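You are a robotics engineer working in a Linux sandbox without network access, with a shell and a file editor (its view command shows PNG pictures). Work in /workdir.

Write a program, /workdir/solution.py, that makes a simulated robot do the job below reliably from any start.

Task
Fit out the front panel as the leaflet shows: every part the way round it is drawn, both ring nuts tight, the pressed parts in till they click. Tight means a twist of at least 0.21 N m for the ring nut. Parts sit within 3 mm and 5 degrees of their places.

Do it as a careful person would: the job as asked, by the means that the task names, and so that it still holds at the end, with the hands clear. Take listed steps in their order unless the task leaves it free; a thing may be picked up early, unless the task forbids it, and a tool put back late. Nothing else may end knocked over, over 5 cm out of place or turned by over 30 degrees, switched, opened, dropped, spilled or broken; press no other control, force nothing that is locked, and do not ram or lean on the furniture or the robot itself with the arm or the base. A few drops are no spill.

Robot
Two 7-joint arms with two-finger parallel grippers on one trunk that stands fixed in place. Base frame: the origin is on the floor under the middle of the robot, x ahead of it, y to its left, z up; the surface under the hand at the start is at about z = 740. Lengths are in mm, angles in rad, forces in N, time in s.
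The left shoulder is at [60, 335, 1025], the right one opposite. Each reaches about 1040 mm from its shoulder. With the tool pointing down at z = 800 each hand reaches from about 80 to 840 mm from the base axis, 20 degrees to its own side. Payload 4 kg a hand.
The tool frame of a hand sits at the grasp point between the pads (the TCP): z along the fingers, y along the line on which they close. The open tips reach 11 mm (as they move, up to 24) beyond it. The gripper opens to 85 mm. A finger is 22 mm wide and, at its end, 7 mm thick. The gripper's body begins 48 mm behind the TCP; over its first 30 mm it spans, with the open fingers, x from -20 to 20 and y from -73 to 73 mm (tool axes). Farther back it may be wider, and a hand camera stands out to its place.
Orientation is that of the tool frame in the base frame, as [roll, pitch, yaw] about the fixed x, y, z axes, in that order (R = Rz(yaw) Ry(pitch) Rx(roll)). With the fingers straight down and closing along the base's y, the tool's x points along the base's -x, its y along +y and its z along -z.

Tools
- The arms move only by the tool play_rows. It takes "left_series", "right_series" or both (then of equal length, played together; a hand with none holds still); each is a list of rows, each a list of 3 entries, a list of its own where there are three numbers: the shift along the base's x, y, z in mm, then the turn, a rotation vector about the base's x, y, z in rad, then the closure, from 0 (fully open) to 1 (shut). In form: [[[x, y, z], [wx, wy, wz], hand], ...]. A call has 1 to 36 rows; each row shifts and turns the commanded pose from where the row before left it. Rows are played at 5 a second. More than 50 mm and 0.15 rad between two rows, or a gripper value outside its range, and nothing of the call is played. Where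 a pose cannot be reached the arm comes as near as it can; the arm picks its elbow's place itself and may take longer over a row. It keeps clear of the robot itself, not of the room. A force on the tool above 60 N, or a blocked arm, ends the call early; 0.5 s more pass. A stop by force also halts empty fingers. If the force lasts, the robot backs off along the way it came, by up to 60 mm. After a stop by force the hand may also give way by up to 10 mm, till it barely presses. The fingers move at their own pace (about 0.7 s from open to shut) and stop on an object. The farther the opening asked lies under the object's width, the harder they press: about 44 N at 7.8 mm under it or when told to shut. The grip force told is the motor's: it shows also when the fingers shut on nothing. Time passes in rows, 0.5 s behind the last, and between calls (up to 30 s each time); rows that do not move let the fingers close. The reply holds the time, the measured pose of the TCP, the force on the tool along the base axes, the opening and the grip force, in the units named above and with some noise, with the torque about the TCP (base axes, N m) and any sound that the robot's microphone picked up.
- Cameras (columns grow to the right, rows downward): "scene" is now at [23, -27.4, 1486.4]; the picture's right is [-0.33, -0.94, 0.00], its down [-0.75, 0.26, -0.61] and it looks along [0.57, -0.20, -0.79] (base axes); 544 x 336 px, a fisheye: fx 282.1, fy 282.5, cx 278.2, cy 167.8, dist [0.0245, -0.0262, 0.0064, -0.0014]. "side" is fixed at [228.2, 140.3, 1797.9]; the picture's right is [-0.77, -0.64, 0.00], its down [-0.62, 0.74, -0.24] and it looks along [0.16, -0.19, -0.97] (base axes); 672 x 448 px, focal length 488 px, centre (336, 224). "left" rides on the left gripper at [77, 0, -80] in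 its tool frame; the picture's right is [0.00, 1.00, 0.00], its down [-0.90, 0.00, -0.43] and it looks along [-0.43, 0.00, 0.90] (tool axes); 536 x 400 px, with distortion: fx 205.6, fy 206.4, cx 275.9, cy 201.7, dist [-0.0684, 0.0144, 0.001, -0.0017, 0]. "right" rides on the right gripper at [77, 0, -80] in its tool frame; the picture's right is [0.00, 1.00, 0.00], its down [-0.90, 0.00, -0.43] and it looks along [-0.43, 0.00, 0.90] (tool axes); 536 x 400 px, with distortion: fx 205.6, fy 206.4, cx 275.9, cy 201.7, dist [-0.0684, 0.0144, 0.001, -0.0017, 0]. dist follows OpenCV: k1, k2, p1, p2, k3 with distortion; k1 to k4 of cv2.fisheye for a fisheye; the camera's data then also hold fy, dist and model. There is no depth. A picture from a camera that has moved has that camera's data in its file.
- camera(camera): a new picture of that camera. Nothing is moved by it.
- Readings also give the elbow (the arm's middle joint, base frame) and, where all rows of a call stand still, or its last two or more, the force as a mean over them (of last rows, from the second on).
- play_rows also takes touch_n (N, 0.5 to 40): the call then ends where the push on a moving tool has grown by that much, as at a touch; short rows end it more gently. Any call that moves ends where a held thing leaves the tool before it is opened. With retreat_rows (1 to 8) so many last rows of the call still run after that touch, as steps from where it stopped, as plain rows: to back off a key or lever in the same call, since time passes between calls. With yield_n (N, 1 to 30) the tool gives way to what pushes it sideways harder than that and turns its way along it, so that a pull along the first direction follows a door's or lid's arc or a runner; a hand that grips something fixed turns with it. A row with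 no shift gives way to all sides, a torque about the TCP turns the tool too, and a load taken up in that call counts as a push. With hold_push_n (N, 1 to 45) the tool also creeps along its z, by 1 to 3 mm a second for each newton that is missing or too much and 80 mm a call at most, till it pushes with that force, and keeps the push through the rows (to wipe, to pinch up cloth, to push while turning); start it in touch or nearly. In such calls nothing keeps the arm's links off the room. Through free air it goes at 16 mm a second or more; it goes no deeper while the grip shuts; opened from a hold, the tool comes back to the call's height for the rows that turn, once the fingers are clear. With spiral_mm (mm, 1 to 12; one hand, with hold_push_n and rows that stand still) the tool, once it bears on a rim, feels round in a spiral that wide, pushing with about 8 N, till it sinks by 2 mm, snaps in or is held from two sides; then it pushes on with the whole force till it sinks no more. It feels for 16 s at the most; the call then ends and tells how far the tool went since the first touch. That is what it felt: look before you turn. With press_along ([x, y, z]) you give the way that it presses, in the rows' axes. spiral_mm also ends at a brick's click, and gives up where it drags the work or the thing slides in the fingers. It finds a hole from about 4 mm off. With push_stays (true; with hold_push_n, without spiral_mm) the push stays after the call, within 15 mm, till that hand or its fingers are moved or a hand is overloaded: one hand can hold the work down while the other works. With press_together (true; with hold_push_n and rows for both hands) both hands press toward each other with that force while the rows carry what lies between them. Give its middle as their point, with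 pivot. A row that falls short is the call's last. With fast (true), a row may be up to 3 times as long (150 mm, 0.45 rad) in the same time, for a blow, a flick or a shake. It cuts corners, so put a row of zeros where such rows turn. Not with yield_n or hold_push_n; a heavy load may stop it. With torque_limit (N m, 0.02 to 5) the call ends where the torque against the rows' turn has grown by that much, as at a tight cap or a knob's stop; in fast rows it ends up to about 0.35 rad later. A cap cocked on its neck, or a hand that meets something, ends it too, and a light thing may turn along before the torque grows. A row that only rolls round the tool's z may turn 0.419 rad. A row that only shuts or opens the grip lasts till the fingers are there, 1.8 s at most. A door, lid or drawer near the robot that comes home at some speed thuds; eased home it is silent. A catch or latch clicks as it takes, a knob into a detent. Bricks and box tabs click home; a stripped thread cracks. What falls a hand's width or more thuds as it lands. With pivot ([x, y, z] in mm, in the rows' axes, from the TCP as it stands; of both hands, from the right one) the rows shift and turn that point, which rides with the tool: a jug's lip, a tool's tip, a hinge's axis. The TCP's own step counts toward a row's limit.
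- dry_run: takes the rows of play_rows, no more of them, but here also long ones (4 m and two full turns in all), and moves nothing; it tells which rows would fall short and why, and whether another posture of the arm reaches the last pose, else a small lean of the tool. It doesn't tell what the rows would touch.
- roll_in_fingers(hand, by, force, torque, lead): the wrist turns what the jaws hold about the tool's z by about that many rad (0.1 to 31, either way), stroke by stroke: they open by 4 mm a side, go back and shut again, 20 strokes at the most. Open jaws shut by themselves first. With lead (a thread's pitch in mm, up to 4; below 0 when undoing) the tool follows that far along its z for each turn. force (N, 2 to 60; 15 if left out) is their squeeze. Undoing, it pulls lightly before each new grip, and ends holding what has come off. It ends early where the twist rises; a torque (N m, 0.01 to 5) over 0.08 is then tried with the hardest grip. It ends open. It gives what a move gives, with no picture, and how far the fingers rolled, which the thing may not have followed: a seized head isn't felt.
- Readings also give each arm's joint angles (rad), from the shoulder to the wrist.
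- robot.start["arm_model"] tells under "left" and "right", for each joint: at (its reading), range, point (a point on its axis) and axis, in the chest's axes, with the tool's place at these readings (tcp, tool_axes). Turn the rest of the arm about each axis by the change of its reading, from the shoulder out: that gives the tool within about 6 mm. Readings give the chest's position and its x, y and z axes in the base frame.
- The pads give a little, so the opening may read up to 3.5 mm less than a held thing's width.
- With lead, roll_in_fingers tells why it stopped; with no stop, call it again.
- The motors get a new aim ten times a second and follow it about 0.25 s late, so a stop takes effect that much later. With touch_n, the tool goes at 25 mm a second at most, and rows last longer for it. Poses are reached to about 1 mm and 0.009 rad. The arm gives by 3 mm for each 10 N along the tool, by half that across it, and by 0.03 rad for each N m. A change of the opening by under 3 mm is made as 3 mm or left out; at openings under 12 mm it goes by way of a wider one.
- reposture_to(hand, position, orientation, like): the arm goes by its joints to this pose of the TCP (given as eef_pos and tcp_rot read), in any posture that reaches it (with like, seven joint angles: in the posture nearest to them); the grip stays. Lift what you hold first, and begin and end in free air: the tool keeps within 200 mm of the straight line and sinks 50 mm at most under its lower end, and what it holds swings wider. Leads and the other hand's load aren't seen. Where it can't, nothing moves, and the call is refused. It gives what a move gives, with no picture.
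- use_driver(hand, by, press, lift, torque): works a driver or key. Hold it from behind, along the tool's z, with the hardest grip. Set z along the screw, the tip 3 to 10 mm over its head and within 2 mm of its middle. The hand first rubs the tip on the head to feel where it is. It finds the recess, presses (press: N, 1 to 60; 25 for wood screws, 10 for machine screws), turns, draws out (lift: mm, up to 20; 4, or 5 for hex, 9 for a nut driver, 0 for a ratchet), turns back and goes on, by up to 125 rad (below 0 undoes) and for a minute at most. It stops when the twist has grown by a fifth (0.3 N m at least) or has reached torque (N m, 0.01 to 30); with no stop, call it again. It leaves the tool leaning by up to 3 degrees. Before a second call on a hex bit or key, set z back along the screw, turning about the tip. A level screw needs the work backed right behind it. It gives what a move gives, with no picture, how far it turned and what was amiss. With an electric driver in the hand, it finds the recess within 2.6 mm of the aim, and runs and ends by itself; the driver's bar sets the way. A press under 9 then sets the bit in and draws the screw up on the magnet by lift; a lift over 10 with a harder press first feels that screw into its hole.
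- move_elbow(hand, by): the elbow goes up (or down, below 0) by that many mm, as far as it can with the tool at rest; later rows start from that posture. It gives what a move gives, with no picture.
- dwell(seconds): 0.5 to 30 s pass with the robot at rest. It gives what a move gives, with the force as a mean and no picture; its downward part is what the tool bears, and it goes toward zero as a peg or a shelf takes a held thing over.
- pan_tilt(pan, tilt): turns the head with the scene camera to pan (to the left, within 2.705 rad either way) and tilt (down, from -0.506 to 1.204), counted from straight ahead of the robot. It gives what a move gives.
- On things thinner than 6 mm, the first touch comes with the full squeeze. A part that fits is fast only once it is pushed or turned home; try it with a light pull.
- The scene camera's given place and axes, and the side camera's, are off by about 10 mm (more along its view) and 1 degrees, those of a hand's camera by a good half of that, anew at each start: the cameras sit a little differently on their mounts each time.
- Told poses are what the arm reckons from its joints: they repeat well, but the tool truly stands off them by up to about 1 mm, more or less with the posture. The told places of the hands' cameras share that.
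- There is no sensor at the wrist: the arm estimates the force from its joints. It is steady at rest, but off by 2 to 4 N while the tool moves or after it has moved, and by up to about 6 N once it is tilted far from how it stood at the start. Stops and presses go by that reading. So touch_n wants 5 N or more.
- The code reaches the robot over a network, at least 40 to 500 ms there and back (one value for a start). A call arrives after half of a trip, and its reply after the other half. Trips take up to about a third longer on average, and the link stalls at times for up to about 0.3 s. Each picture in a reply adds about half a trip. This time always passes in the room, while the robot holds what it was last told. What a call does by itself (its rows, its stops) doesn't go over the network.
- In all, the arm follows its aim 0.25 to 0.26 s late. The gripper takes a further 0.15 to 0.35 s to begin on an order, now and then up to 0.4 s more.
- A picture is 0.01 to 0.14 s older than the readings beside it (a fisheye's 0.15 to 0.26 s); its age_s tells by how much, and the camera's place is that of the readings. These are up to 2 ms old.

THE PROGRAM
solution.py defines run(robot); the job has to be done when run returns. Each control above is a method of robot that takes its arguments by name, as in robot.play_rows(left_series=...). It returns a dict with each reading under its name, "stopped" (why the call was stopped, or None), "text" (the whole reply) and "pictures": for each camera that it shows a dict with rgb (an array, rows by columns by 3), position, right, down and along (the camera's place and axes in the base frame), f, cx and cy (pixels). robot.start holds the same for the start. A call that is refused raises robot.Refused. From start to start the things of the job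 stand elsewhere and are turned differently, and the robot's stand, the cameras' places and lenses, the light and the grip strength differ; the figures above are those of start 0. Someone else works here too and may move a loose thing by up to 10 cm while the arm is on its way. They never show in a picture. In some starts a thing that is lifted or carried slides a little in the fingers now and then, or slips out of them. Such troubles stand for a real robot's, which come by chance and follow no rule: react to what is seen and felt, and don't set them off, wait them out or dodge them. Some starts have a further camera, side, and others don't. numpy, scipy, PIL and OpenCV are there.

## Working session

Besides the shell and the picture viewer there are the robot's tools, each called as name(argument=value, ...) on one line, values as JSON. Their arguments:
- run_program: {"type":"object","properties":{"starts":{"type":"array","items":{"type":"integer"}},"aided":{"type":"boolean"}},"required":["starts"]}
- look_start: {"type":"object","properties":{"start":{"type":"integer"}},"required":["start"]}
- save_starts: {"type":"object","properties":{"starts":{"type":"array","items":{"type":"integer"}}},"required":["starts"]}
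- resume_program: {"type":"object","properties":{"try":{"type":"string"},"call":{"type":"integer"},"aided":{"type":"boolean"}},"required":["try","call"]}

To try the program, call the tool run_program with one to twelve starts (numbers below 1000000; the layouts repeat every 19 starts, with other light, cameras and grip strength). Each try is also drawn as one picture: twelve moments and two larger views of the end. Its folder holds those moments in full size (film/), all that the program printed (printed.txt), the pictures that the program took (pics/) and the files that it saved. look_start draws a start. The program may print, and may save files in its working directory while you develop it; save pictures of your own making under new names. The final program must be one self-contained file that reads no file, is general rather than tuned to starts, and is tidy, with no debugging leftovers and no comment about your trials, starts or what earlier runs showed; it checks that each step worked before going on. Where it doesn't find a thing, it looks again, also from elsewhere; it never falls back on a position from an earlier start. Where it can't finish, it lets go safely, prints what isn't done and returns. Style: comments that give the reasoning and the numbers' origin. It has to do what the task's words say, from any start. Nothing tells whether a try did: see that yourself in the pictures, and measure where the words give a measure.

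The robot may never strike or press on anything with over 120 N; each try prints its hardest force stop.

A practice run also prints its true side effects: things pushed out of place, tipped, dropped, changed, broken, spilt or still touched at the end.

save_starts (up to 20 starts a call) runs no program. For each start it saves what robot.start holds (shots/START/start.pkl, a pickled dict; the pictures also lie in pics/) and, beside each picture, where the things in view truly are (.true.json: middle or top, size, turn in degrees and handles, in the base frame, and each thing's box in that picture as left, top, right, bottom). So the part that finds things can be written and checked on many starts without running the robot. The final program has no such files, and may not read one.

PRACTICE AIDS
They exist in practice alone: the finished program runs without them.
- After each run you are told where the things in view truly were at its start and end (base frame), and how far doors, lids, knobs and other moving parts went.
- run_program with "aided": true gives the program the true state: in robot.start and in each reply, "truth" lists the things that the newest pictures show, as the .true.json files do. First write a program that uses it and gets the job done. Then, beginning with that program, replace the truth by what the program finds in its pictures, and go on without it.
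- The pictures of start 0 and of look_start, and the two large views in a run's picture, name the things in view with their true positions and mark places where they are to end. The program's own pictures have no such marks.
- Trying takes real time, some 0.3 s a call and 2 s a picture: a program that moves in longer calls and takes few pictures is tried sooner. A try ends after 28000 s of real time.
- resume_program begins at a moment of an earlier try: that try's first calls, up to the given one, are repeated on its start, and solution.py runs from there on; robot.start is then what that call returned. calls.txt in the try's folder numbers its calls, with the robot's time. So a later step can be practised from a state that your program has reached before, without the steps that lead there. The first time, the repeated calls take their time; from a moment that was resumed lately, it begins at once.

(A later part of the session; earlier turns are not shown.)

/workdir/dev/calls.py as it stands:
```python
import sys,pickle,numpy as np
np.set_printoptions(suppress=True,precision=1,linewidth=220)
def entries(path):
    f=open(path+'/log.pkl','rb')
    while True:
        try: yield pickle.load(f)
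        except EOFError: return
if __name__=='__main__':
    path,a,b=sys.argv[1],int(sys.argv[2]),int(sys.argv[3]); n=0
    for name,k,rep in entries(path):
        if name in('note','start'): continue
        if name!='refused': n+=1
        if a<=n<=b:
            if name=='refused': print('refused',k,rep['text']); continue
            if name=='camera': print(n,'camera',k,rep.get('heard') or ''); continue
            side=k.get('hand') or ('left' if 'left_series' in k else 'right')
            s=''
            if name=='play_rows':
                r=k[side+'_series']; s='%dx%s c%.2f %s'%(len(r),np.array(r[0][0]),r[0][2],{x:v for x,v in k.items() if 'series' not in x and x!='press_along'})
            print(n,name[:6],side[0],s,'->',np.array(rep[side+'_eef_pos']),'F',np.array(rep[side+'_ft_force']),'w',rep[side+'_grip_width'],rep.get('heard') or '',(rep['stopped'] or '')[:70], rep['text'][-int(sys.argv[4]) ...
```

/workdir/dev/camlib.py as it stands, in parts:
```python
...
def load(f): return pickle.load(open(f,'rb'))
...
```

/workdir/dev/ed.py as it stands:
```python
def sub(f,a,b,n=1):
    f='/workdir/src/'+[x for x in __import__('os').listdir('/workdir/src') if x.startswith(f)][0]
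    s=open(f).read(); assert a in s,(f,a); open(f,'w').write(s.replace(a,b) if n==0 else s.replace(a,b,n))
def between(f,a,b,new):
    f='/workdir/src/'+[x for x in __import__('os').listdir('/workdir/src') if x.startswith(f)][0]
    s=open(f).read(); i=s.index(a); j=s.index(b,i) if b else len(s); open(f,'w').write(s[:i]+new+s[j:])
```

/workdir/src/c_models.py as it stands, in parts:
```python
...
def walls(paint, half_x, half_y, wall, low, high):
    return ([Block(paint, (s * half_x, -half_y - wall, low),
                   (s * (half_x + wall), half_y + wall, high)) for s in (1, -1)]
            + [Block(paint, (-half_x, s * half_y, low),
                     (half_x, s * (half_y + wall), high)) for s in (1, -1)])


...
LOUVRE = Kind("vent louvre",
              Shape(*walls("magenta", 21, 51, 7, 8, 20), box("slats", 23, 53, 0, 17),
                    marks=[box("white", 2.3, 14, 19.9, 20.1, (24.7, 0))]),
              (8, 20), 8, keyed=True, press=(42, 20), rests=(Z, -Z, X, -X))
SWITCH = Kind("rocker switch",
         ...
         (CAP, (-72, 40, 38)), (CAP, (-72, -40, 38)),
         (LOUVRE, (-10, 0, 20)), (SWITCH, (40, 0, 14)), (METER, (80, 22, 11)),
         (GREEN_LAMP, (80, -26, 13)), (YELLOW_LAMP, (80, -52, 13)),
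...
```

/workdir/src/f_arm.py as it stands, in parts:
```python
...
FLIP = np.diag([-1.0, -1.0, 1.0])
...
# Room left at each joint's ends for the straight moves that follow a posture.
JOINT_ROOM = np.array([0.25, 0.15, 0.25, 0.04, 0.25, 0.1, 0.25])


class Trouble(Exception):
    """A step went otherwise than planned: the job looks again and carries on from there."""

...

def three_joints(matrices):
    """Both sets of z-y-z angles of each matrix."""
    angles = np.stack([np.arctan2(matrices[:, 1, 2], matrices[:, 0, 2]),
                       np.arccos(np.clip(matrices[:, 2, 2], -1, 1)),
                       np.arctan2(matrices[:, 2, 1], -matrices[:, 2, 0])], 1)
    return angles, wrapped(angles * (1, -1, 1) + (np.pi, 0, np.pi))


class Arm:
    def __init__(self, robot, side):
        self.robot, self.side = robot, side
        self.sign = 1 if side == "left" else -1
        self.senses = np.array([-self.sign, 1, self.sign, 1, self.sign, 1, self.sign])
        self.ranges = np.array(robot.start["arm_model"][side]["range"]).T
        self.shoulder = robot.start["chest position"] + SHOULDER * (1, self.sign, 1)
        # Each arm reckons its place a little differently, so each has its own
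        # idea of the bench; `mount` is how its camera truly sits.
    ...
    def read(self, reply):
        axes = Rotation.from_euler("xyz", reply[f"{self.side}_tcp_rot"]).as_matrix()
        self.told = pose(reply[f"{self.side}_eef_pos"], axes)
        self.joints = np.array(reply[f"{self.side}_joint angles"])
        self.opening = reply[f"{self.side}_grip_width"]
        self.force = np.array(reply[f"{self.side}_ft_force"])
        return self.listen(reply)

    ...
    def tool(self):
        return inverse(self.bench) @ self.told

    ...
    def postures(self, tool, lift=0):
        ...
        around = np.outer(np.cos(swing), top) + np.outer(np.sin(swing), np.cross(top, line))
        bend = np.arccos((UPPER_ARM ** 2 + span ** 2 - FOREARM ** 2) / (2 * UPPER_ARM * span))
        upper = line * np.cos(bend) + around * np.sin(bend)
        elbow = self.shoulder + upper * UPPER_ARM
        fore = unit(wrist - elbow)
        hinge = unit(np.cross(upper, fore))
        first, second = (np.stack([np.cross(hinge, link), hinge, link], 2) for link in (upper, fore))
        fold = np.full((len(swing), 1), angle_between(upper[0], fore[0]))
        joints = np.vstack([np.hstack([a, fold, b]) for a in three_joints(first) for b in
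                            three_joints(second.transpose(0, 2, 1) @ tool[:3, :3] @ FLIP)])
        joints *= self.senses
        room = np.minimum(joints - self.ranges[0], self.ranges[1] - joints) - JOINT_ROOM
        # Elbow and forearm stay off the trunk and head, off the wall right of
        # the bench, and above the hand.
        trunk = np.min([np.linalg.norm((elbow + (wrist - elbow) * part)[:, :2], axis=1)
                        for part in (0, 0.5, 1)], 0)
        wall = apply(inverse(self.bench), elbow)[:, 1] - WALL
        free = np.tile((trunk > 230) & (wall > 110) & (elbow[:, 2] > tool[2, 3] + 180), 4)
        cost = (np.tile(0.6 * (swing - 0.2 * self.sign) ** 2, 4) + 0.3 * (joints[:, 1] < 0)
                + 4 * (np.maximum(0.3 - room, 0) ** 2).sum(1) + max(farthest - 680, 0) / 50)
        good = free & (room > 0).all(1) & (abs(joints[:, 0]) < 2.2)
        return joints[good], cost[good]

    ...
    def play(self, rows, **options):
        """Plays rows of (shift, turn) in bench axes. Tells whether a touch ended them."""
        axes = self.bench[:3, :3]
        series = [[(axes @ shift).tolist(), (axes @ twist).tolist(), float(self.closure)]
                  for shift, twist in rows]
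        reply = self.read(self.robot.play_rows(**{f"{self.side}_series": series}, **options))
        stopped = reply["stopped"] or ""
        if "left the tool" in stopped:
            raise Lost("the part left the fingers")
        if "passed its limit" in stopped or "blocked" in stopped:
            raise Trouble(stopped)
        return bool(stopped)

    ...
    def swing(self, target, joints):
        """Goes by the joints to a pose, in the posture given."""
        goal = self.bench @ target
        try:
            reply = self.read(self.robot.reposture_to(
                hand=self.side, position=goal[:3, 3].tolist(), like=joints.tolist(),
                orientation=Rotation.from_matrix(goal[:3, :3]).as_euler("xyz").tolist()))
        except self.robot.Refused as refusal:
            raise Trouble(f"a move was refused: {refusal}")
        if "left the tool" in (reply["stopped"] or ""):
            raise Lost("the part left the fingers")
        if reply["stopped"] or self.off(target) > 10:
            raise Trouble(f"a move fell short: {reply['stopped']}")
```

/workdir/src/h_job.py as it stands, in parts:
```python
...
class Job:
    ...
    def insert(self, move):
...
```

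```bash
cd /workdir; sed -i 's/rep\[.text.\]\[-int(sys.argv\[4\]):\] if len(sys.argv)>4 else ..)/np.array(rep[side+"_joint angles"]).round(2).tolist() if len(sys.argv)>4 else "", rep["text"].split("\\n")[0][:200] if name[:4]=="roll" else "")/' dev/calls.py; grep -n "dust cap" -A1 runs/013_start8/printed.txt | cut -c1-150 | head -24; echo; grep -n "dust cap" -A1 runs/013_start3/printed.txt | cut -c1-150| head -24; cat dev/load.py | head -30; cat dev/t18.py
```

```text
32:[ 745  211 c257] see dust cap at [-161.6   76.8    8. ] tilt 90 yaw 51.1 b 0.64 TRUE d[-0.6 -0.2 -0. ] tilt 90 yaw 230.0
33-[ 745  212 c257]   shift r  o26 0/-39>0/-60 drop 0.0 cost 0.01 [-135. -121.]
--
37:[ 789  219 c281] see dust cap at [-131.7 -131.9    7.9] tilt 90 yaw -149.8 b 0.70 TRUE d[-0.7  0.1 -0.1] tilt 90 yaw -60.0
38-[ 789  220 c281]   fit r  o26 55/120>35/118 drop 4.0 cost 2.52 
--
41:dust cap: a move was refused: it found no way there; nothing moved; looking again
42-[ 823  220 c299]   let go at [ -64.7 -163.6  -30. ] F [-0.7 -1.4  6.6]
43:[ 854  227 c311] see dust cap at [-131.5 -132.5    7.9] tilt 90 yaw -149.3 b 0.70 TRUE d[-0.5  0.5 -0.1] tilt 90 yaw -59.0
44-[ 854  228 c311]   fit r  o26 55/120>35/127 drop 4.0 cost 4.53 
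--
47:dust cap: a move was refused: it found no way there; nothing moved; looking again
48-[ 885  229 c328]   let go at [ -65.4 -163.3  -29.3] F [-1.4 -0.7  2.7]
49:[ 913  235 c340] see dust cap at [-132.1 -132.5    7.9] tilt 90 yaw -150.4 b 0.71 TRUE d[-0.1 -0.5 -0.1] tilt 90 yaw -60.0
50-[ 913  236 c340]   fit r  o26 55/119>35/122 drop 4.0 cost 6.52 
--
53:dust cap: a move was refused: it found no way there; nothing moved; looking again
54-[ 944  236 c357]   let go at [ -65.1 -163.7  -29.8] F [-0.3 -0.4  1.6]
55:[ 974  243 c369] see dust cap at [-132.5 -132.1    7.9] tilt 90 yaw 27.7 b 0.70 TRUE d[-0.5 -0.1 -0.1] tilt 90 yaw -61.0
56-[ 974  244 c369]   fit r  o26 55/118>35/124 drop 4.0 cost 8.52 
--
59:dust cap: a move was refused: it found no way there; nothing moved; looking again
60-[1006  244 c386]   let go at [ -65.4 -162.8  -29.8] F [-1.7 -0.2  2.8]
61:[1035  250 c398] see dust cap at [-132.2 -132.2    7.9] tilt 90 yaw -152.1 b 0.70 TRUE d[-0.2 -0.2 -0.1] tilt 90 yaw -62.0

31:[ 669  165 c240] see dust cap at [32.1 95.   8.1] tilt 90 yaw -177.7 b 0.63 TRUE d[0.1 0.  0.1] tilt 90 yaw 91.0
32-[ 669  170 c240]   shift l  o26 0/91>0/-30 drop 0.0 cost 0.19 [ -29. -125.]
--
36:[ 734  182 c266] see dust cap at [ -18.8 -130.4    7.9] tilt 90 yaw 60.3 b 0.79 TRUE d[ 0.2 -0.4 -0.1] tilt 90 yaw -30.0
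37-[ 734  183 c266]   fit r  o26 55/150>35/123 drop 4.0 cost 2.94 
--
41:[ 814  186 c300] see dust cap at [-71.7  39.5  38.4] tilt 0 yaw 85.6 b 0.90 TRUE d[ 0.3  0.5 -1.1] tilt 0 yaw 228.0
42:dust cap: the fingers found nothing to press; looking again
43:[ 835  189 c314] see dust cap at [-71.9  39.6  38.5] tilt 0 yaw 87.5 b 0.91 TRUE d[ 0.   0.6 -1. ] tilt 0 yaw 227.0
44-[ 859  189 c325]   pressed 10:60.5 15:60.4 20:60.0 25:59.1*
45:[ 859  198 c335] see dust cap at [-77.1 343.5  -7.2] tilt 90 yaw -42.2 b 0.44 TRUE d[ 0.9  0.5 -0.2] tilt 90 yaw 137.0
46-[ 859  204 c335]   shift l  o26 0/-134>0/-120 drop 0.0 cost 1.01 [ -75. -121.]
--
49:dust cap: a move was refused: it found no way there; nothing moved; looking again
50-[ 908  204 c348]   let go at [  5.3 472.7 -14.6] F [0.3 0.4 1.2]
51:[ 936  210 c361] see dust cap at [-77.9 344.6  -7.1] tilt 90 yaw -42.3 b 0.39 TRUE d[ 0.1  0.6 -0.1] tilt 90 yaw 227.0
52-[ 936  216 c361]   shift l  o26 0/47>0/60 drop 0.0 cost 0.98 [ -75. -121.]
--
56:[ 994  242 c386] see dust cap at [ -77.6 -131.5    7.9] tilt 90 yaw -30.6 b 0.77 TRUE d[ 0.4 -0.5 -0.1] tilt 90 yaw 60.0
57-[ 994  243 c386]   fit l  o26 55/60>35/50 drop 4.0 cost 2.74 
--
60:dust cap: a move was refused: it found no way there; nothing moved; looking again
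61-[1041  243 c405]   let go at [ -0.1 -82.9 -30.1] F [-0.7 -1.3  1.6]
62:[1074  258 c417] see dust cap at [ -77.4 -130.9    7.9] tilt 90 yaw -30.4 b 0.81 TRUE d[ 0.6  0.1 -0.1] tilt 90 yaw 60.0
import sys,time,os; sys.path.insert(0,'/workdir/dev')
import glob,pickle,json
for _f in sorted(glob.glob('/workdir/src/*.py')): exec(compile(open(_f).read(),_f,'exec'))
from camlib import load,save,readlog
np.set_printoptions(suppress=True,precision=2,linewidth=170)
def truth_of(s):
    th={}
    for f in glob.glob(f'/workdir/shots/{s%19}/pics/*.true.json'):
        for t in json.load(open(f))['things']: th[(t['name'],tuple(np.round(t['centre'])))]=t
    return list(th.values())
def plate_of(s):
    if s%19==18: return np.array([398,-60,755.])
    return np.r_[[t['centre'] for t in truth_of(s) if t['name']=='panel plate'][0][:2],755.]
def dataset(run):
    """list of dict(side,tag,picture,told,opening,truth,...) and calibrations"""
    L=readlog(run); out=[]; cal={}; last=None
    for n,k,r in L:
        if 'left_eef_pos' in r: last=r
        if n=='camera' and k['camera']!='scene':
            h=k['camera']; out.append(dict(side=h,tag='cal',picture=r['pictures'][h],truth=r.get('truth'),opening=last[h+'_grip_width'],told=pose(last[h+'_eef_pos'],Rotation.from_euler('xyz',last[h+'_tcp_rot']).as_matrix())))
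        if n=='note' and k=='view': out[-1].update(tag=r['tag'],name=r.get('name_'),spot=r.get('spot'))
        if n=='note' and k=='cal': cal[r['side']]=(r['bench'],r['mount'])
    return out,cal
def view_of(d,bench,mount):
    return View(d['picture'],inverse(bench)@camera_pose(d['picture'])@mount,[(gripper_shape(d['opening']),inverse(bench)@d['told'])])
RUNS={int(r.split('start')[1]):r for r in sorted(glob.glob('/workdir/runs/01[12]_start*'))}
def true_parts(ds,P):
    th={}
    for d in ds:
        for t in d['truth']:
exec(open('dev/load.py').read())
CAL=load('dev/cal.pkl')
class Fake:
    def __init__(s,st): s.start=st
def tell(m):
    a=m.part.frame@m.grasp; b=m.goal@m.grasp; f=lambda t:(round(np.arccos(-t[2,2].clip(-1,1))/DEG),round(heading(t[:,0])/DEG))
    return '%s %s %s w%.0f o%d lean/yaw %s>%s drop %.1f cost %.2f goal %s'%(m.purpose,m.arm.side[0],'exact' if m.hold.exact else 'ROUGH',m.hold.width,m.opening,f(a),f(b),m.drop,m.cost,m.goal[:2,3].round() if m.purpose!='fit' else '')
if __name__=='__main__':
  for s in map(int,sys.argv[1:]):
    st=readlog(RUNS[s])[0][2]; arms=[Arm(Fake(st),h) for h in('left','right')]
    for a in arms: a.bench=CAL[s,a.side][0]
    loose=[Part(KIND[n],f) for n,f in pickle.load(open(f'dev/found{s}.pkl','rb'))]; fitted=[]
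    for p in loose:
        f=p.settled()
        if angle_between(f[2,:3],p.frame[2,:3])<.1: p.frame=f
        if 'scale' in p.kind.name and p.tilt>2: p.frame=p.kind.resting(Z,0,p.middle*(1,1,0))
    for kind,seat in STEPS:
        c=[p for p in loose if p.kind is kind]
        if not c: print(s,'no',kind.name); continue
        p=c[0]; loose.remove(p); rel=Relief([(q.kind.shape,q.frame) for q in loose+fitted],BARE); out=[]; t0=time.time(); at=p.middle.round(); tl=p.tilt/DEG
        for i in range(5):
            m=Planner(arms,rel,np.array(seat,float),[]).plan(p)
            if not m: out.append('NONE'); break
            out.append(tell(m)); p=Part(kind,m.goal)
            if m.purpose=='fit': break
        if len(out)>1 or not m or m.cost>1.5 or len(sys.argv)==2 or time.time()-t0>4: print(s,kind.name,at,round(tl),'%.1fs'%(time.time()-t0),' | '.join(out),flush=True)
        fitted.append(Part(kind,pose(seat)))
```

```bash
cd /workdir; python - <<'EOF'
import sys; sys.path.insert(0,'dev')
from calls import *
n=0
for name,k,rep in entries('runs/013_start0'):
    if name in('note','start'): continue
    n+=1
    if name[:4]=='roll':
        print(n,rep['right_eef_pos'],[l for l in rep['text'].split('\n') if not l.startswith(('left','right_','chest','head','t:','right j'))], rep['stopped'])
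EOF
python dev/calls.py runs/013_start8 598 615 j | cut -c1-230
```

```text
187 [425.3, -20.0, 819.2] ['fingers rolled: 17.628', 'strokes: 6'] None
188 [425.6, -20.1, 819.1] ['fingers rolled: 1.239', 'strokes: 3', 'stopped: the twist at the wrist rose to the torque asked for'] the twist at the wrist rose to the torque asked for
230 [425.1, -100.4, 820.8] ['fingers rolled: 14.137', 'strokes: 6'] None
231 [425.8, -100.0, 820.9] ['fingers rolled: 4.817', 'strokes: 4', 'stopped: the twist at the wrist rose to the torque asked for'] the twist at the wrist rose to the torque asked for
248 [425.8, -99.1, 817.8] ['fingers rolled: 0.035', 'strokes: 2', 'stopped: the twist at the wrist rose to the torque asked for'] the twist at the wrist rose to the torque asked for
598 camera {'camera': 'right'} 
599 play_r r 3x[ 0.   0.  19.7] c0.00 {} -> [ 420.5 -149.   875.3] F [ 2.7  0.3 -0.5] w 85.2   [1.0, 0.52, 0.77, 1.93, 2.67, -0.88, -1.04] 
600 repost r  -> [ 396.4 -153.5  827.2] F [ 0.3 -1.4  0. ] w 85.2   [0.35, 0.67, 0.25, 1.86, 2.54, -1.04, -0.82] 
601 repost r  -> [ 426.6 -163.4  874.9] F [-1.2 -0.3  0.5] w 85.2   [-0.27, 0.82, -0.2, 1.75, 2.45, -1.24, -0.6] 
602 play_r r 3x[ -0.2  -0.  -18.4] c0.00 {} -> [ 425.4 -163.6  820. ] F [-0.4 -0.3  1.9] w 85.2   [-0.26, 0.94, -0.19, 1.76, 2.43, -1.15, -0.51] 
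603 play_r r 1x[0. 0. 0.] c0.69 {} -> [ 425.3 -163.5  819.8] F [-0.5 -0.3  1.6] w 26.4   [-0.26, 0.94, -0.19, 1.76, 2.43, -1.15, -0.51] 
604 camera {'camera': 'right'} 
605 play_r r 9x[ 0.1 -0.  -2.9] c0.69 {'touch_n': 7} -> [ 426.3 -163.2  793.4] F [-1.5 -0.5  2.9] w 26.4   [-0.26, 0.99, -0.19, 1.76, 2.42, -1.1, -0.46] 
606 play_r r 4x[-0.1 -0.1 -2. ] c0.69 {'touch_n': 7} -> [ 426.  -164.4  785.6] F [-0.6 -0.9  2.1] w 26.4   [-0.26, 1.01, -0.18, 1.75, 2.42, -1.1, -0.46] 
607 play_r r 5x[-0.   0.1 -1.2] c0.69 {'touch_n': 7} -> [ 426.  -163.9  779.6] F [-0.5 -0.7  2. ] w 26.4   [-0.27, 1.03, -0.2, 1.74, 2.43, -1.09, -0.46] 
608 play_r r 1x[0. 0. 0.] c1.00 {} -> [ 426.  -163.8  779.7] F [-0.4 -0.5  1.8] w 15.6   [-0.27, 1.03, -0.2, 1.74, 2.43, -1.09, -0.46] 
609 play_r r 8x[0.  0.  3.8] c1.00 {} -> [ 426.2 -163.9  810.3] F [-0.6  0.2  0.8] w 15.6   [-0.27, 0.96, -0.19, 1.76, 2.43, -1.13, -0.5] 
610 play_r r 5x[ 0.  0. 19.] c1.00 {} -> [ 425.5 -163.2  905.5] F [-1.3 -0.6  0.7] w 15.6   [-0.27, 0.75, -0.21, 1.75, 2.44, -1.28, -0.64] 
611 repost r  -> [634.7 -61.4 857.4] F [1.3 0.4 2.2] w 15.6   [0.09, 0.78, -0.1, 1.62, 2.1, -0.62, -0.33] 
refused {'hand': 'right', 'position': [734.2760217278412, -1.962877961253687, 882.3266851721262], 'like': [0.33409024757268535, 0.8951046980864745, -0.21226940028134467, 1.5047913815932543, 1.5834436228694337, 0.1397377135407627, 
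612 play_r r 5x[0. 0. 4.] c1.00 {} -> [634.9 -62.1 877.5] F [ 0.1 -0.1  1. ] w 15.6   [0.11, 0.75, -0.08, 1.6, 2.13, -0.66, -0.39] 
613 repost r  -> [ 425.  -164.3  834.7] F [ 1.1 -0.2  0.6] w 15.6   [-0.26, 0.9, -0.19, 1.77, 2.43, -1.17, -0.53] 
614 play_r r 2x[  0.4   0.3 -12.6] c1.00 {} -> [ 426.2 -163.3  809.7] F [-0.8  0.2  1.8] w 15.6   [-0.26, 0.96, -0.18, 1.76, 2.42, -1.13, -0.49] 
615 play_r r 23x[-0.  -0.  -1.4] c1.00 {'touch_n': 7} -> [ 426.6 -163.1  779.8] F [-0.8 -0.3  8. ] w 15.6   [-0.26, 1.02, -0.18, 1.74, 2.41, -1.1, -0.45] 
```

```bash
cd /workdir; python - <<'EOF'
import sys; sys.path.insert(0,'dev')
from calls import *
st=next(entries('runs/013_start0'))[2]
np.set_printoptions(precision=3)
for s in ('left','right'):
    m=st['arm_model'][s]
    print(s,{k:np.array(v).round(3).tolist() for k,v in m.items()})
import glob
for r in sorted(glob.glob('runs/01*_start*')):
    n=0
    for name,k,rep in entries(r):
        if name=='refused': n+=1
    print(r,n,end='; ')
EOF
grep -l dry_run dev/*.py; grep -h -A12 "dry_run" runs/*/calls.txt | head -5
```

```text
204 308.5 s dry_runTraceback (most recent call last):
  File "<stdin>", line 7, in <module>
numpy._core._exceptions._UFuncOutputCastingError: Cannot cast ufunc 'multiply' output from dtype('float64') to dtype('bool') with casting rule 'same_kind'
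```

```bash
cd /workdir; python - <<'EOF'
import sys; sys.path.insert(0,'dev')
from calls import *
st=next(entries('runs/013_start0'))[2]
for s in ('left','right'):
    m=st['arm_model'][s]
    print(s,m)
import glob
for r in sorted(glob.glob('runs/0*_start*')):
    n=0
    try:
      for name,k,rep in entries(r):
        if name=='refused': n+=1
        if name=='dry_run': print(k,{a:b for a,b in rep.items() if a!='truth'})
    except FileNotFoundError: pass
    print(r[5:],n,end='; ')
EOF
```

```text
left {'at': [-0.08343, 0.56182, -0.78069, 1.29242, 0.38659, 1.4371, 2.47435], 'range': [[-3.05433, 3.05433], [-2.19911, 2.19911], [-3.05433, 3.05433], [0.03491, 2.53073], [-3.05433, 3.05433], [-2.04204, 2.04204], [-3.05433, 3.05433]], 'point': [[60.0, 330.0, -128.4], [59.6, 335.4, 0.0], [170.7, 351.0, 178.0], [279.0, 355.5, 358.5], [437.8, 222.7, 333.5], [520.1, 157.6, 319.6], [520.2, 157.1, 152.1]], 'axis': [[0.0, 0.0, -1.0], [-0.0833, 0.9965, 0.0], [0.5309, 0.0444, 0.8463], [0.5344, 0.7576, -0.3749], [0.7783, -0.614, -0.1313], [0.6192, 0.7852, -0.0013], [0.0007, -0.0022, -1.0]], 'slides': [False, False, False, False, False, False, False], 'tcp': [520.3, 156.7, 10.1], 'tool_axes': [[-1.0, 0.0006, -0.0007], [0.0006, 1.0, -0.0022], [0.0007, -0.0022, -1.0]]}
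right {'at': [-0.89919, 0.51784, -1.50622, 1.47777, 0.51662, 1.61967, 2.57227], 'range': [[-3.05433, 3.05433], [-2.19911, 2.19911], [-3.05433, 3.05433], [0.03491, 2.53073], [-3.05433, 3.05433], [-2.04204, 2.04204], [-3.05433, 3.05433]], 'point': [[60.0, -330.0, -128.4], [55.8, -333.3, 0.0], [115.6, -418.8, 182.8], [177.3, -495.8, 368.7], [349.5, -379.0, 382.1], [438.5, -321.8, 387.2], [438.4, -321.5, 219.8]], 'axis': [[0.0, 0.0, 1.0], [0.7829, 0.6222, 0.0], [-0.308, 0.3876, -0.8689], [-0.4889, 0.719, 0.494], [-0.8412, -0.5385, -0.0488], [-0.5392, 0.8422, 0.0008], [0.0004, -0.0007, 1.0]], 'slides': [False, False, False, False, False, False, False], 'tcp': [438.3, -321.4, 77.7], 'tool_axes': [[-1.0, -0.0001, 0.0004], [-0.0001, 1.0, 0.0007], [-0.0004, 0.0007, -1.0]]}
002_start8 0; 003_start0 0; 004_start0 0; {'right_series': [[[0, 0, 0], [0, 0, 0.14], 0], [[0, 0, 0], [0, 0, 0.14], 0], [[0, 0, 0], [0, 0, 0.14], 0], [[0, 0, 0], [0, 0, 0.14], 0], [[0, 0, 0], [0, 0, 0.14], 0], [[0, 0, 0], [0, 0, 0.14], 0], [[0, 0, 0], [0, 0, 0.14], 0], [[0, 0, 0], [0, 0, 0.14], 0], [[0, 0, 0], [0, 0, 0.14], 0], [[0, 0, 0], [0, 0, 0.14], 0], [[0, 0, 0], [0, 0, 0.14], 0], [[0, 0, 0], [0, 0, 0.14], 0], [[0, 0, 0], [0, 0, 0.14], 0], [[0, 0, 0], [0, 0, 0.14], 0], [[0, 0, 0], [0, 0, 0.14], 0], [[0, 0, 0], [0, 0, 0.14], 0], [[0, 0, 0], [0, 0, 0.14], 0], [[0, 0, 0], [0, 0, 0.14], 0], [[0, 0, 0], [0, 0, 0.14], 0], [[0, 0, 0], [0, 0, 0.14], 0], [[0, 0, 0], [0, 0, 0.14], 0], [[0, 0, 0], [0, 0, 0.14], 0], [[0, 0, 0], [0, 0, 0.14], 0], [[0, 0, 0], [0, 0, 0.14], 0], [[0, 0, 0], [0, 0, 0.14], 0], [[0, 0, 0], [0, 0, 0.14], 0], [[0, 0, 0], [0, 0, 0.14], 0], [[0, 0, 0], [0, 0, 0.14], 0], [[0, 0, 0], [0, 0, 0.14], 0], [[0, 0, 0], [0, 0, 0.14], 0], [[0, 0, 0], [0, 0, 0.14], 0], [[0, 0, 0], [0, 0, 0.14], 0], [[0, 0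, 0], [0, 0, 0.14], 0], [[0, 0, 0], [0, 0, 0.14], 0], [[0, 0, 0], [0, 0, 0.14], 0], [[0, 0, 0], [0, 0, 0.14], 0]]} {'stopped': None, 'text': 'right hand would fall short: row 10, 11, 12, 13, 14, 15, 16, 17, 18, 19, 20, 21, 22, 23, 24, 25, 26, 27, 28, 29, 30, 31, 32, 33, 34, 35, 36 (row 10: joint 6, 7 at its end (1 is at the shoulder); short by 1.0 mm and 0.105 rad; another posture of the arm reaches the last pose)', 'right hand would fall short': 'row 10, 11, 12, 13, 14, 15, 16, 17, 18, 19, 20, 21, 22, 23, 24, 25, 26, 27, 28, 29, 30, 31, 32, 33, 34, 35, 36 (row 10: joint 6, 7 at its end (1 is at the shoulder); short by 1.0 mm and 0.105 rad; another posture of the arm reaches the last pose)', 'pictures': {}}
005_start0 0; 006_start0 0; 007_start0 0; 008_start0 0; 009_start0 0; 010_start0 0; 011_start2 0; 012_start0 0; 012_start1 0; 012_start12 0; 012_start13 0; 012_start15 0; 012_start17 0; 012_start18 0; 012_start3 0; 012_start5 0; 012_start6 0; 012_start8 0; 012_start9 0; 013_start0 0; 013_start3 4; 013_start8 10; 
```

```bash
cd /workdir; cat dev/ed.py; python - <<'EOF'
import pickle,glob,numpy as np
np.set_printoptions(precision=2,suppress=True)
J=[]
for f in sorted(glob.glob('shots/*/start.pkl')):
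    st=pickle.load(open(f,'rb'))
    J.append(np.r_[st['left_joint angles'],st['right_joint angles'],st['left_eef_pos'],st['right_eef_pos']])
J=np.array(J); print(len(J)); print(J.min(0)); print(J.max(0))
EOF
cat src/d_views.py | sed -n '/^def fit_to_plate/,$p'
```

```text
def sub(f,a,b,n=1):
    f='/workdir/src/'+[x for x in __import__('os').listdir('/workdir/src') if x.startswith(f)][0]
    s=open(f).read(); assert a in s,(f,a); open(f,'w').write(s.replace(a,b) if n==0 else s.replace(a,b,n))
def between(f,a,b,new):
    f='/workdir/src/'+[x for x in __import__('os').listdir('/workdir/src') if x.startswith(f)][0]
    s=open(f).read(); i=s.index(a); j=s.index(b,i) if b else len(s); open(f,'w').write(s[:i]+new+s[j:])
20
[  -0.85    0.2    -1.42    0.88   -0.35    1.34   -2.71   -0.9    -0.63
   -1.57    1.24   -0.38    1.4    -2.46  373.     36.   1012.    429.4
 -493.3  1020.7 ]
[   0.66    0.67    0.73    1.64    0.63    1.62    2.83    2.12    0.68
    1.42    1.62    0.69    1.63    2.57  553.3   396.5  1113.9   507.8
  -73.7  1102.5 ]
def fit_to_plate(views, things, place, start, spread, reaches):
    """Finds the values, near zero by `spread`, for which place(values) puts the
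    cameras so that the plate's edges are where the views show them. Also gives
    the number of edge points that then agree to a pixel."""
    values = start
    for reach in reaches:
        place(values)
        edges = [find_edges(view, things, reach) for view in views]

        def errors(trial):
            place(trial)
            off = np.concatenate([((view.pixels(points) - pixels) * across).sum(1)
                                  for view, (points, pixels, across) in zip(views, edges)])
            return np.r_[off / (1 + (off * 4 / reach) ** 2) ** 0.25, trial / spread]

        result = least_squares(errors, values, x_scale=spread, max_nfev=15)
        values = result.x
    place(values)
    return values, int((abs(result.fun[:-len(values)]) < 0.7).sum())
```

```bash
cd /workdir; python - <<'EOF'
import pickle,glob,numpy as np
np.set_printoptions(precision=2,suppress=True,linewidth=200)
for f in sorted(glob.glob('shots/*/start.pkl')):
    st=pickle.load(open(f,'rb'))
    if st['right_joint angles'][1]<0.25 or st['left_joint angles'][1]<0.25: print(f,st['left_joint angles'],st['right_joint angles'],st['left_eef_pos'],st['right_eef_pos'])
EOF
cat > /tmp/e.py <<'EOF'
exec(open('/workdir/dev/ed.py').read())
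between('f_','def three_joints','class Arm','''def three_joints(matrices):
    """The z-y-z angles of each matrix, the middle one above zero."""
    return np.stack([np.arctan2(matrices[:, 1, 2], matrices[:, 0, 2]),
                     np.arccos(np.clip(matrices[:, 2, 2], -1, 1)),
                     np.arctan2(matrices[:, 2, 1], -matrices[:, 2, 0])], 1)


''')
between('f_','        joints = np.vstack([np.hstack([a, fold, b])','        # Elbow and forearm stay','''        joints = self.senses * np.hstack([three_joints(first), fold, three_joints(
            second.transpose(0, 2, 1) @ tool[:3, :3] @ FLIP)])
        room = np.minimum(joints - self.ranges[0], self.ranges[1] - joints) - JOINT_ROOM
        room[:, [1, 5]] = np.minimum(room[:, [1, 5]], joints[:, [1, 5]] - LEAST_BEND)
''')
between('f_','        free = np.tile(','        good = free','''        free = (trunk > 230) & (wall > 110) & (elbow[:, 2] > tool[2, 3] + 180)
        cost = (0.6 * (swing - 0.2 * self.sign) ** 2 + 4 * (np.maximum(0.3 - room, 0) ** 2).sum(1)
                + max(farthest - 680, 0) / 50)
''')
sub('f_','''0.25, 0.1, 0.25])
''','''0.25, 0.1, 0.25])
# Shoulder and wrist always stay bent the same way, so that no way from one
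# posture to another leads through a straight joint, where the hand swings wide.
LEAST_BEND = 0.2
''')
sub('f_','''        if "left the tool" in stopped:
            raise Lost''','''        if "left the tool" in stopped and self.closure == 1:
            raise Lost''')
sub('f_','''        if "left the tool" in (reply["stopped"] or ""):''','''        if "left the tool" in (reply["stopped"] or "") and self.closure == 1:''')
sub('c_','(LOUVRE, (-10, 0, 20))','(LOUVRE, (-10, 0, 21.5))')
sub('c_','walls("magenta", 21, 51, 7, 8, 20)','walls("magenta", 21, 51, 7, 6.5, 20)')
sub('c_','(8, 20), 8, keyed=True, press=(42, 20)','(8, 20), 6.5, keyed=True, press=(42, 20)')
EOF
python /tmp/e.py; OMP_NUM_THREADS=1 python dev/t18.py 0 3 8 12 | cut -c1-260
```

```text
shots/19/start.pkl [0.138, 0.278, -0.405, 1.492, 0.11, 1.395, 2.594] [2.122, -0.627, 1.422, 1.599, 0.62, 1.634, 2.454] [433.2, 153.2, 1065.9] [434.9, -326.5, 1083.6]
shots/9/start.pkl [0.035, 0.204, -0.424, 1.504, 0.084, 1.45, 2.681] [-0.066, 0.316, -0.709, 1.431, 0.204, 1.468, 2.505] [419.5, 188.4, 1090.5] [433.5, -153.8, 1086.0]
0 dust cap [-146.   98.    8.] 90 10.4s shift l exact w16 o26 lean/yaw (0, 65)>(0, -30) drop 0.0 cost 0.44 goal [-139. -125.] | fit r exact w16 o26 lean/yaw (55, 150)>(35, 150) drop 4.0 cost 2.96 goal 
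0 dust cap [-112.  334.   -7.] 90 5.6s shift l exact w16 o26 lean/yaw (0, 88)>(0, 0) drop 0.0 cost 0.57 goal [ 90. 270.] | fit r exact w16 o26 lean/yaw (55, 0)>(35, 0) drop 4.0 cost 2.91 goal 
0 rocker switch [ 16. 274.   7.] 85 0.3s stand l exact w21 o31 lean/yaw (55, 51)>(30, 60) drop 0.0 cost 1.48 goal [ 70. 260.] | fit l exact w15 o25 lean/yaw (0, -30)>(0, 0) drop 0.1 cost 0.03 goal 
0 green lamp [-63. 370.  -9.] 90 0.7s fit l exact w13 o23 lean/yaw (37, 49)>(53, -90) drop 9.0 cost 3.06 goal 
0 yellow lamp [ 49. -99.   6.] 90 2.4s shift r exact w13 o23 lean/yaw (15, 2)>(15, 0) drop 0.0 cost 0.63 goal [  24. -140.] | fit l exact w13 o23 lean/yaw (45, 180)>(45, 45) drop 9.5 cost 3.45 goal 
0 pointer knob [  55. -352.   -6.] 180 5.1s lay l exact w20 o30 lean/yaw (55, -67)>(35, 90) drop 3.4 cost 2.08 goal [  60. -251.] | stand r exact w20 o30 lean/yaw (55, -90)>(35, -85) drop 3.5 cost 2.21 goal [  60. -260.] | fit r exact w20 o30 lean/yaw (0, 105)
3 dust cap [30. 94.  8.] 90 6.1s shift l exact w16 o26 lean/yaw (0, 94)>(0, -30) drop 0.0 cost 0.49 goal [ -29. -125.] | fit r exact w16 o26 lean/yaw (55, 150)>(35, 120) drop 4.0 cost 2.93 goal 
3 dust cap [-77. 343.  -7.] 90 7.7s shift l exact w16 o26 lean/yaw (0, -127)>(0, -60) drop 0.0 cost 1.09 goal [ -85. -121.] | fit r exact w16 o26 lean/yaw (55, 120)>(35, 90) drop 4.0 cost 2.95 goal 
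3 rocker switch [ 36. 130.   7.] 85 1.3s shift l exact w21 o31 lean/yaw (15, 39)>(15, 30) drop 0.0 cost 0.83 goal [ 82. 147.] | stand l exact w21 o31 lean/yaw (30, -150)>(55, -120) drop 0.0 cost 1.65 goal [ 70. 140.] | fit l exact w15 o25 lean/yaw (0, -30)>(0,
3 current meter [-15. 167.  16.] 24 0.4s stand l exact w48 o58 lean/yaw (3, 0)>(24, 30) drop 0.0 cost 0.87 goal [ 80. 170.] | fit l exact w29 o39 lean/yaw (0, 120)>(0, 90) drop 0.2 cost 0.04 goal 
3 green lamp [-32. 318.   6.] 90 0.8s fit l exact w13 o23 lean/yaw (55, 126)>(35, 90) drop 8.0 cost 2.79 goal 
3 yellow lamp [-153.  305.    6.] 90 0.5s fit l exact w13 o23 lean/yaw (55, 123)>(35, 90) drop 8.0 cost 2.64 goal 
8 dust cap [-161.   76.    8.] 90 2.1s shift l exact w16 o26 lean/yaw (0, -37)>(0, -30) drop 0.0 cost 0.02 goal [-139. -125.] | fit r exact w16 o26 lean/yaw (55, 150)>(35, 150) drop 4.0 cost 2.92 goal 
8 dust cap [ 24. 327.  -4.] 180 165.8s NONE
8 rocker switch [-33. 337.  -1.] 170 2.6s shift l exact w21 o31 lean/yaw (10, -69)>(10, -60) drop 0.0 cost 1.26 goal [ 68. 259.] | lay l exact w15 o25 lean/yaw (30, 30)>(55, 90) drop 1.1 cost 2.26 goal [ 70. 247.] | stand l exact w15 o25 lean/yaw (45, -90)>(40
8 current meter [-135.  337.    6.] 24 0.2s stand l exact w29 o39 lean/yaw (18, 66)>(7, 60) drop 0.0 cost 0.46 goal [ 80. 250.] | fit l exact w29 o39 lean/yaw (0, -120)>(0, 90) drop 0.2 cost 0.24 goal 
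8 green lamp [-152.   32.    6.] 90 2.9s shift l exact w13 o23 lean/yaw (0, 6)>(0, -30) drop 0.0 cost 0.04 goal [-142. -133.] | fit r exact w13 o23 lean/yaw (55, 150)>(35, -180) drop 8.0 cost 3.02 goal 
8 yellow lamp [  -5. -110.    6.] 90 3.1s shift l exact w13 o23 lean/yaw (0, -52)>(0, 0) drop 0.0 cost 0.05 goal [  -6. -130.] | fit l exact w13 o23 lean/yaw (45, 180)>(45, 45) drop 9.5 cost 3.17 goal 
12 dust cap [-114.  167.    8.] 90 4.2s shift l exact w16 o26 lean/yaw (15, 17)>(15, -90) drop 0.0 cost 0.62 goal [-140.  160.] | fit l exact w16 o26 lean/yaw (55, -90)>(35, -90) drop 4.0 cost 2.63 goal 
12 dust cap [-131.  334.   -7.] 90 2.4s NONE
12 rocker switch [-168.   38.    7.] 85 2.4s shift l exact w21 o31 lean/yaw (0, 37)>(0, 0) drop 0.0 cost 0.13 goal [-133. -140.] | stand l exact w21 o31 lean/yaw (45, 180)>(40, -120) drop 0.0 cost 1.55 goal [-120. -140.] | fit l exact w15 o25 lean/yaw (0, 150)
12 current meter [-78. 339.   6.] 22 0.2s stand l exact w29 o39 lean/yaw (15, 87)>(7, 90) drop 0.0 cost 0.09 goal [ 80. 250.] | fit l exact w29 o39 lean/yaw (0, -90)>(0, 90) drop 0.2 cost 0.26 goal 
12 green lamp [-53. 106.   6.] 90 0.7s fit l exact w13 o23 lean/yaw (45, -117)>(45, -105) drop 9.5 cost 2.86 goal 
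12 yellow lamp [-140.   85.    6.] 90 1.8s shift l exact w13 o23 lean/yaw (0, -83)>(0, -90) drop 0.0 cost 0.46 goal [ 70. 116.] | fit l exact w13 o23 lean/yaw (55, -90)>(35, -90) drop 8.0 cost 2.60 goal 
12 pointer knob [ 120. -348.   -6.] 180 3.4s lay l exact w20 o30 lean/yaw (45, -106)>(45, 120) drop 3.3 cost 2.00 goal [  76. -252.] | stand r exact w20 o30 lean/yaw (55, -60)>(35, -55) drop 3.5 cost 2.21 goal [  80. -260.] | fit l exact w20 o30 lean/yaw (15, 
```

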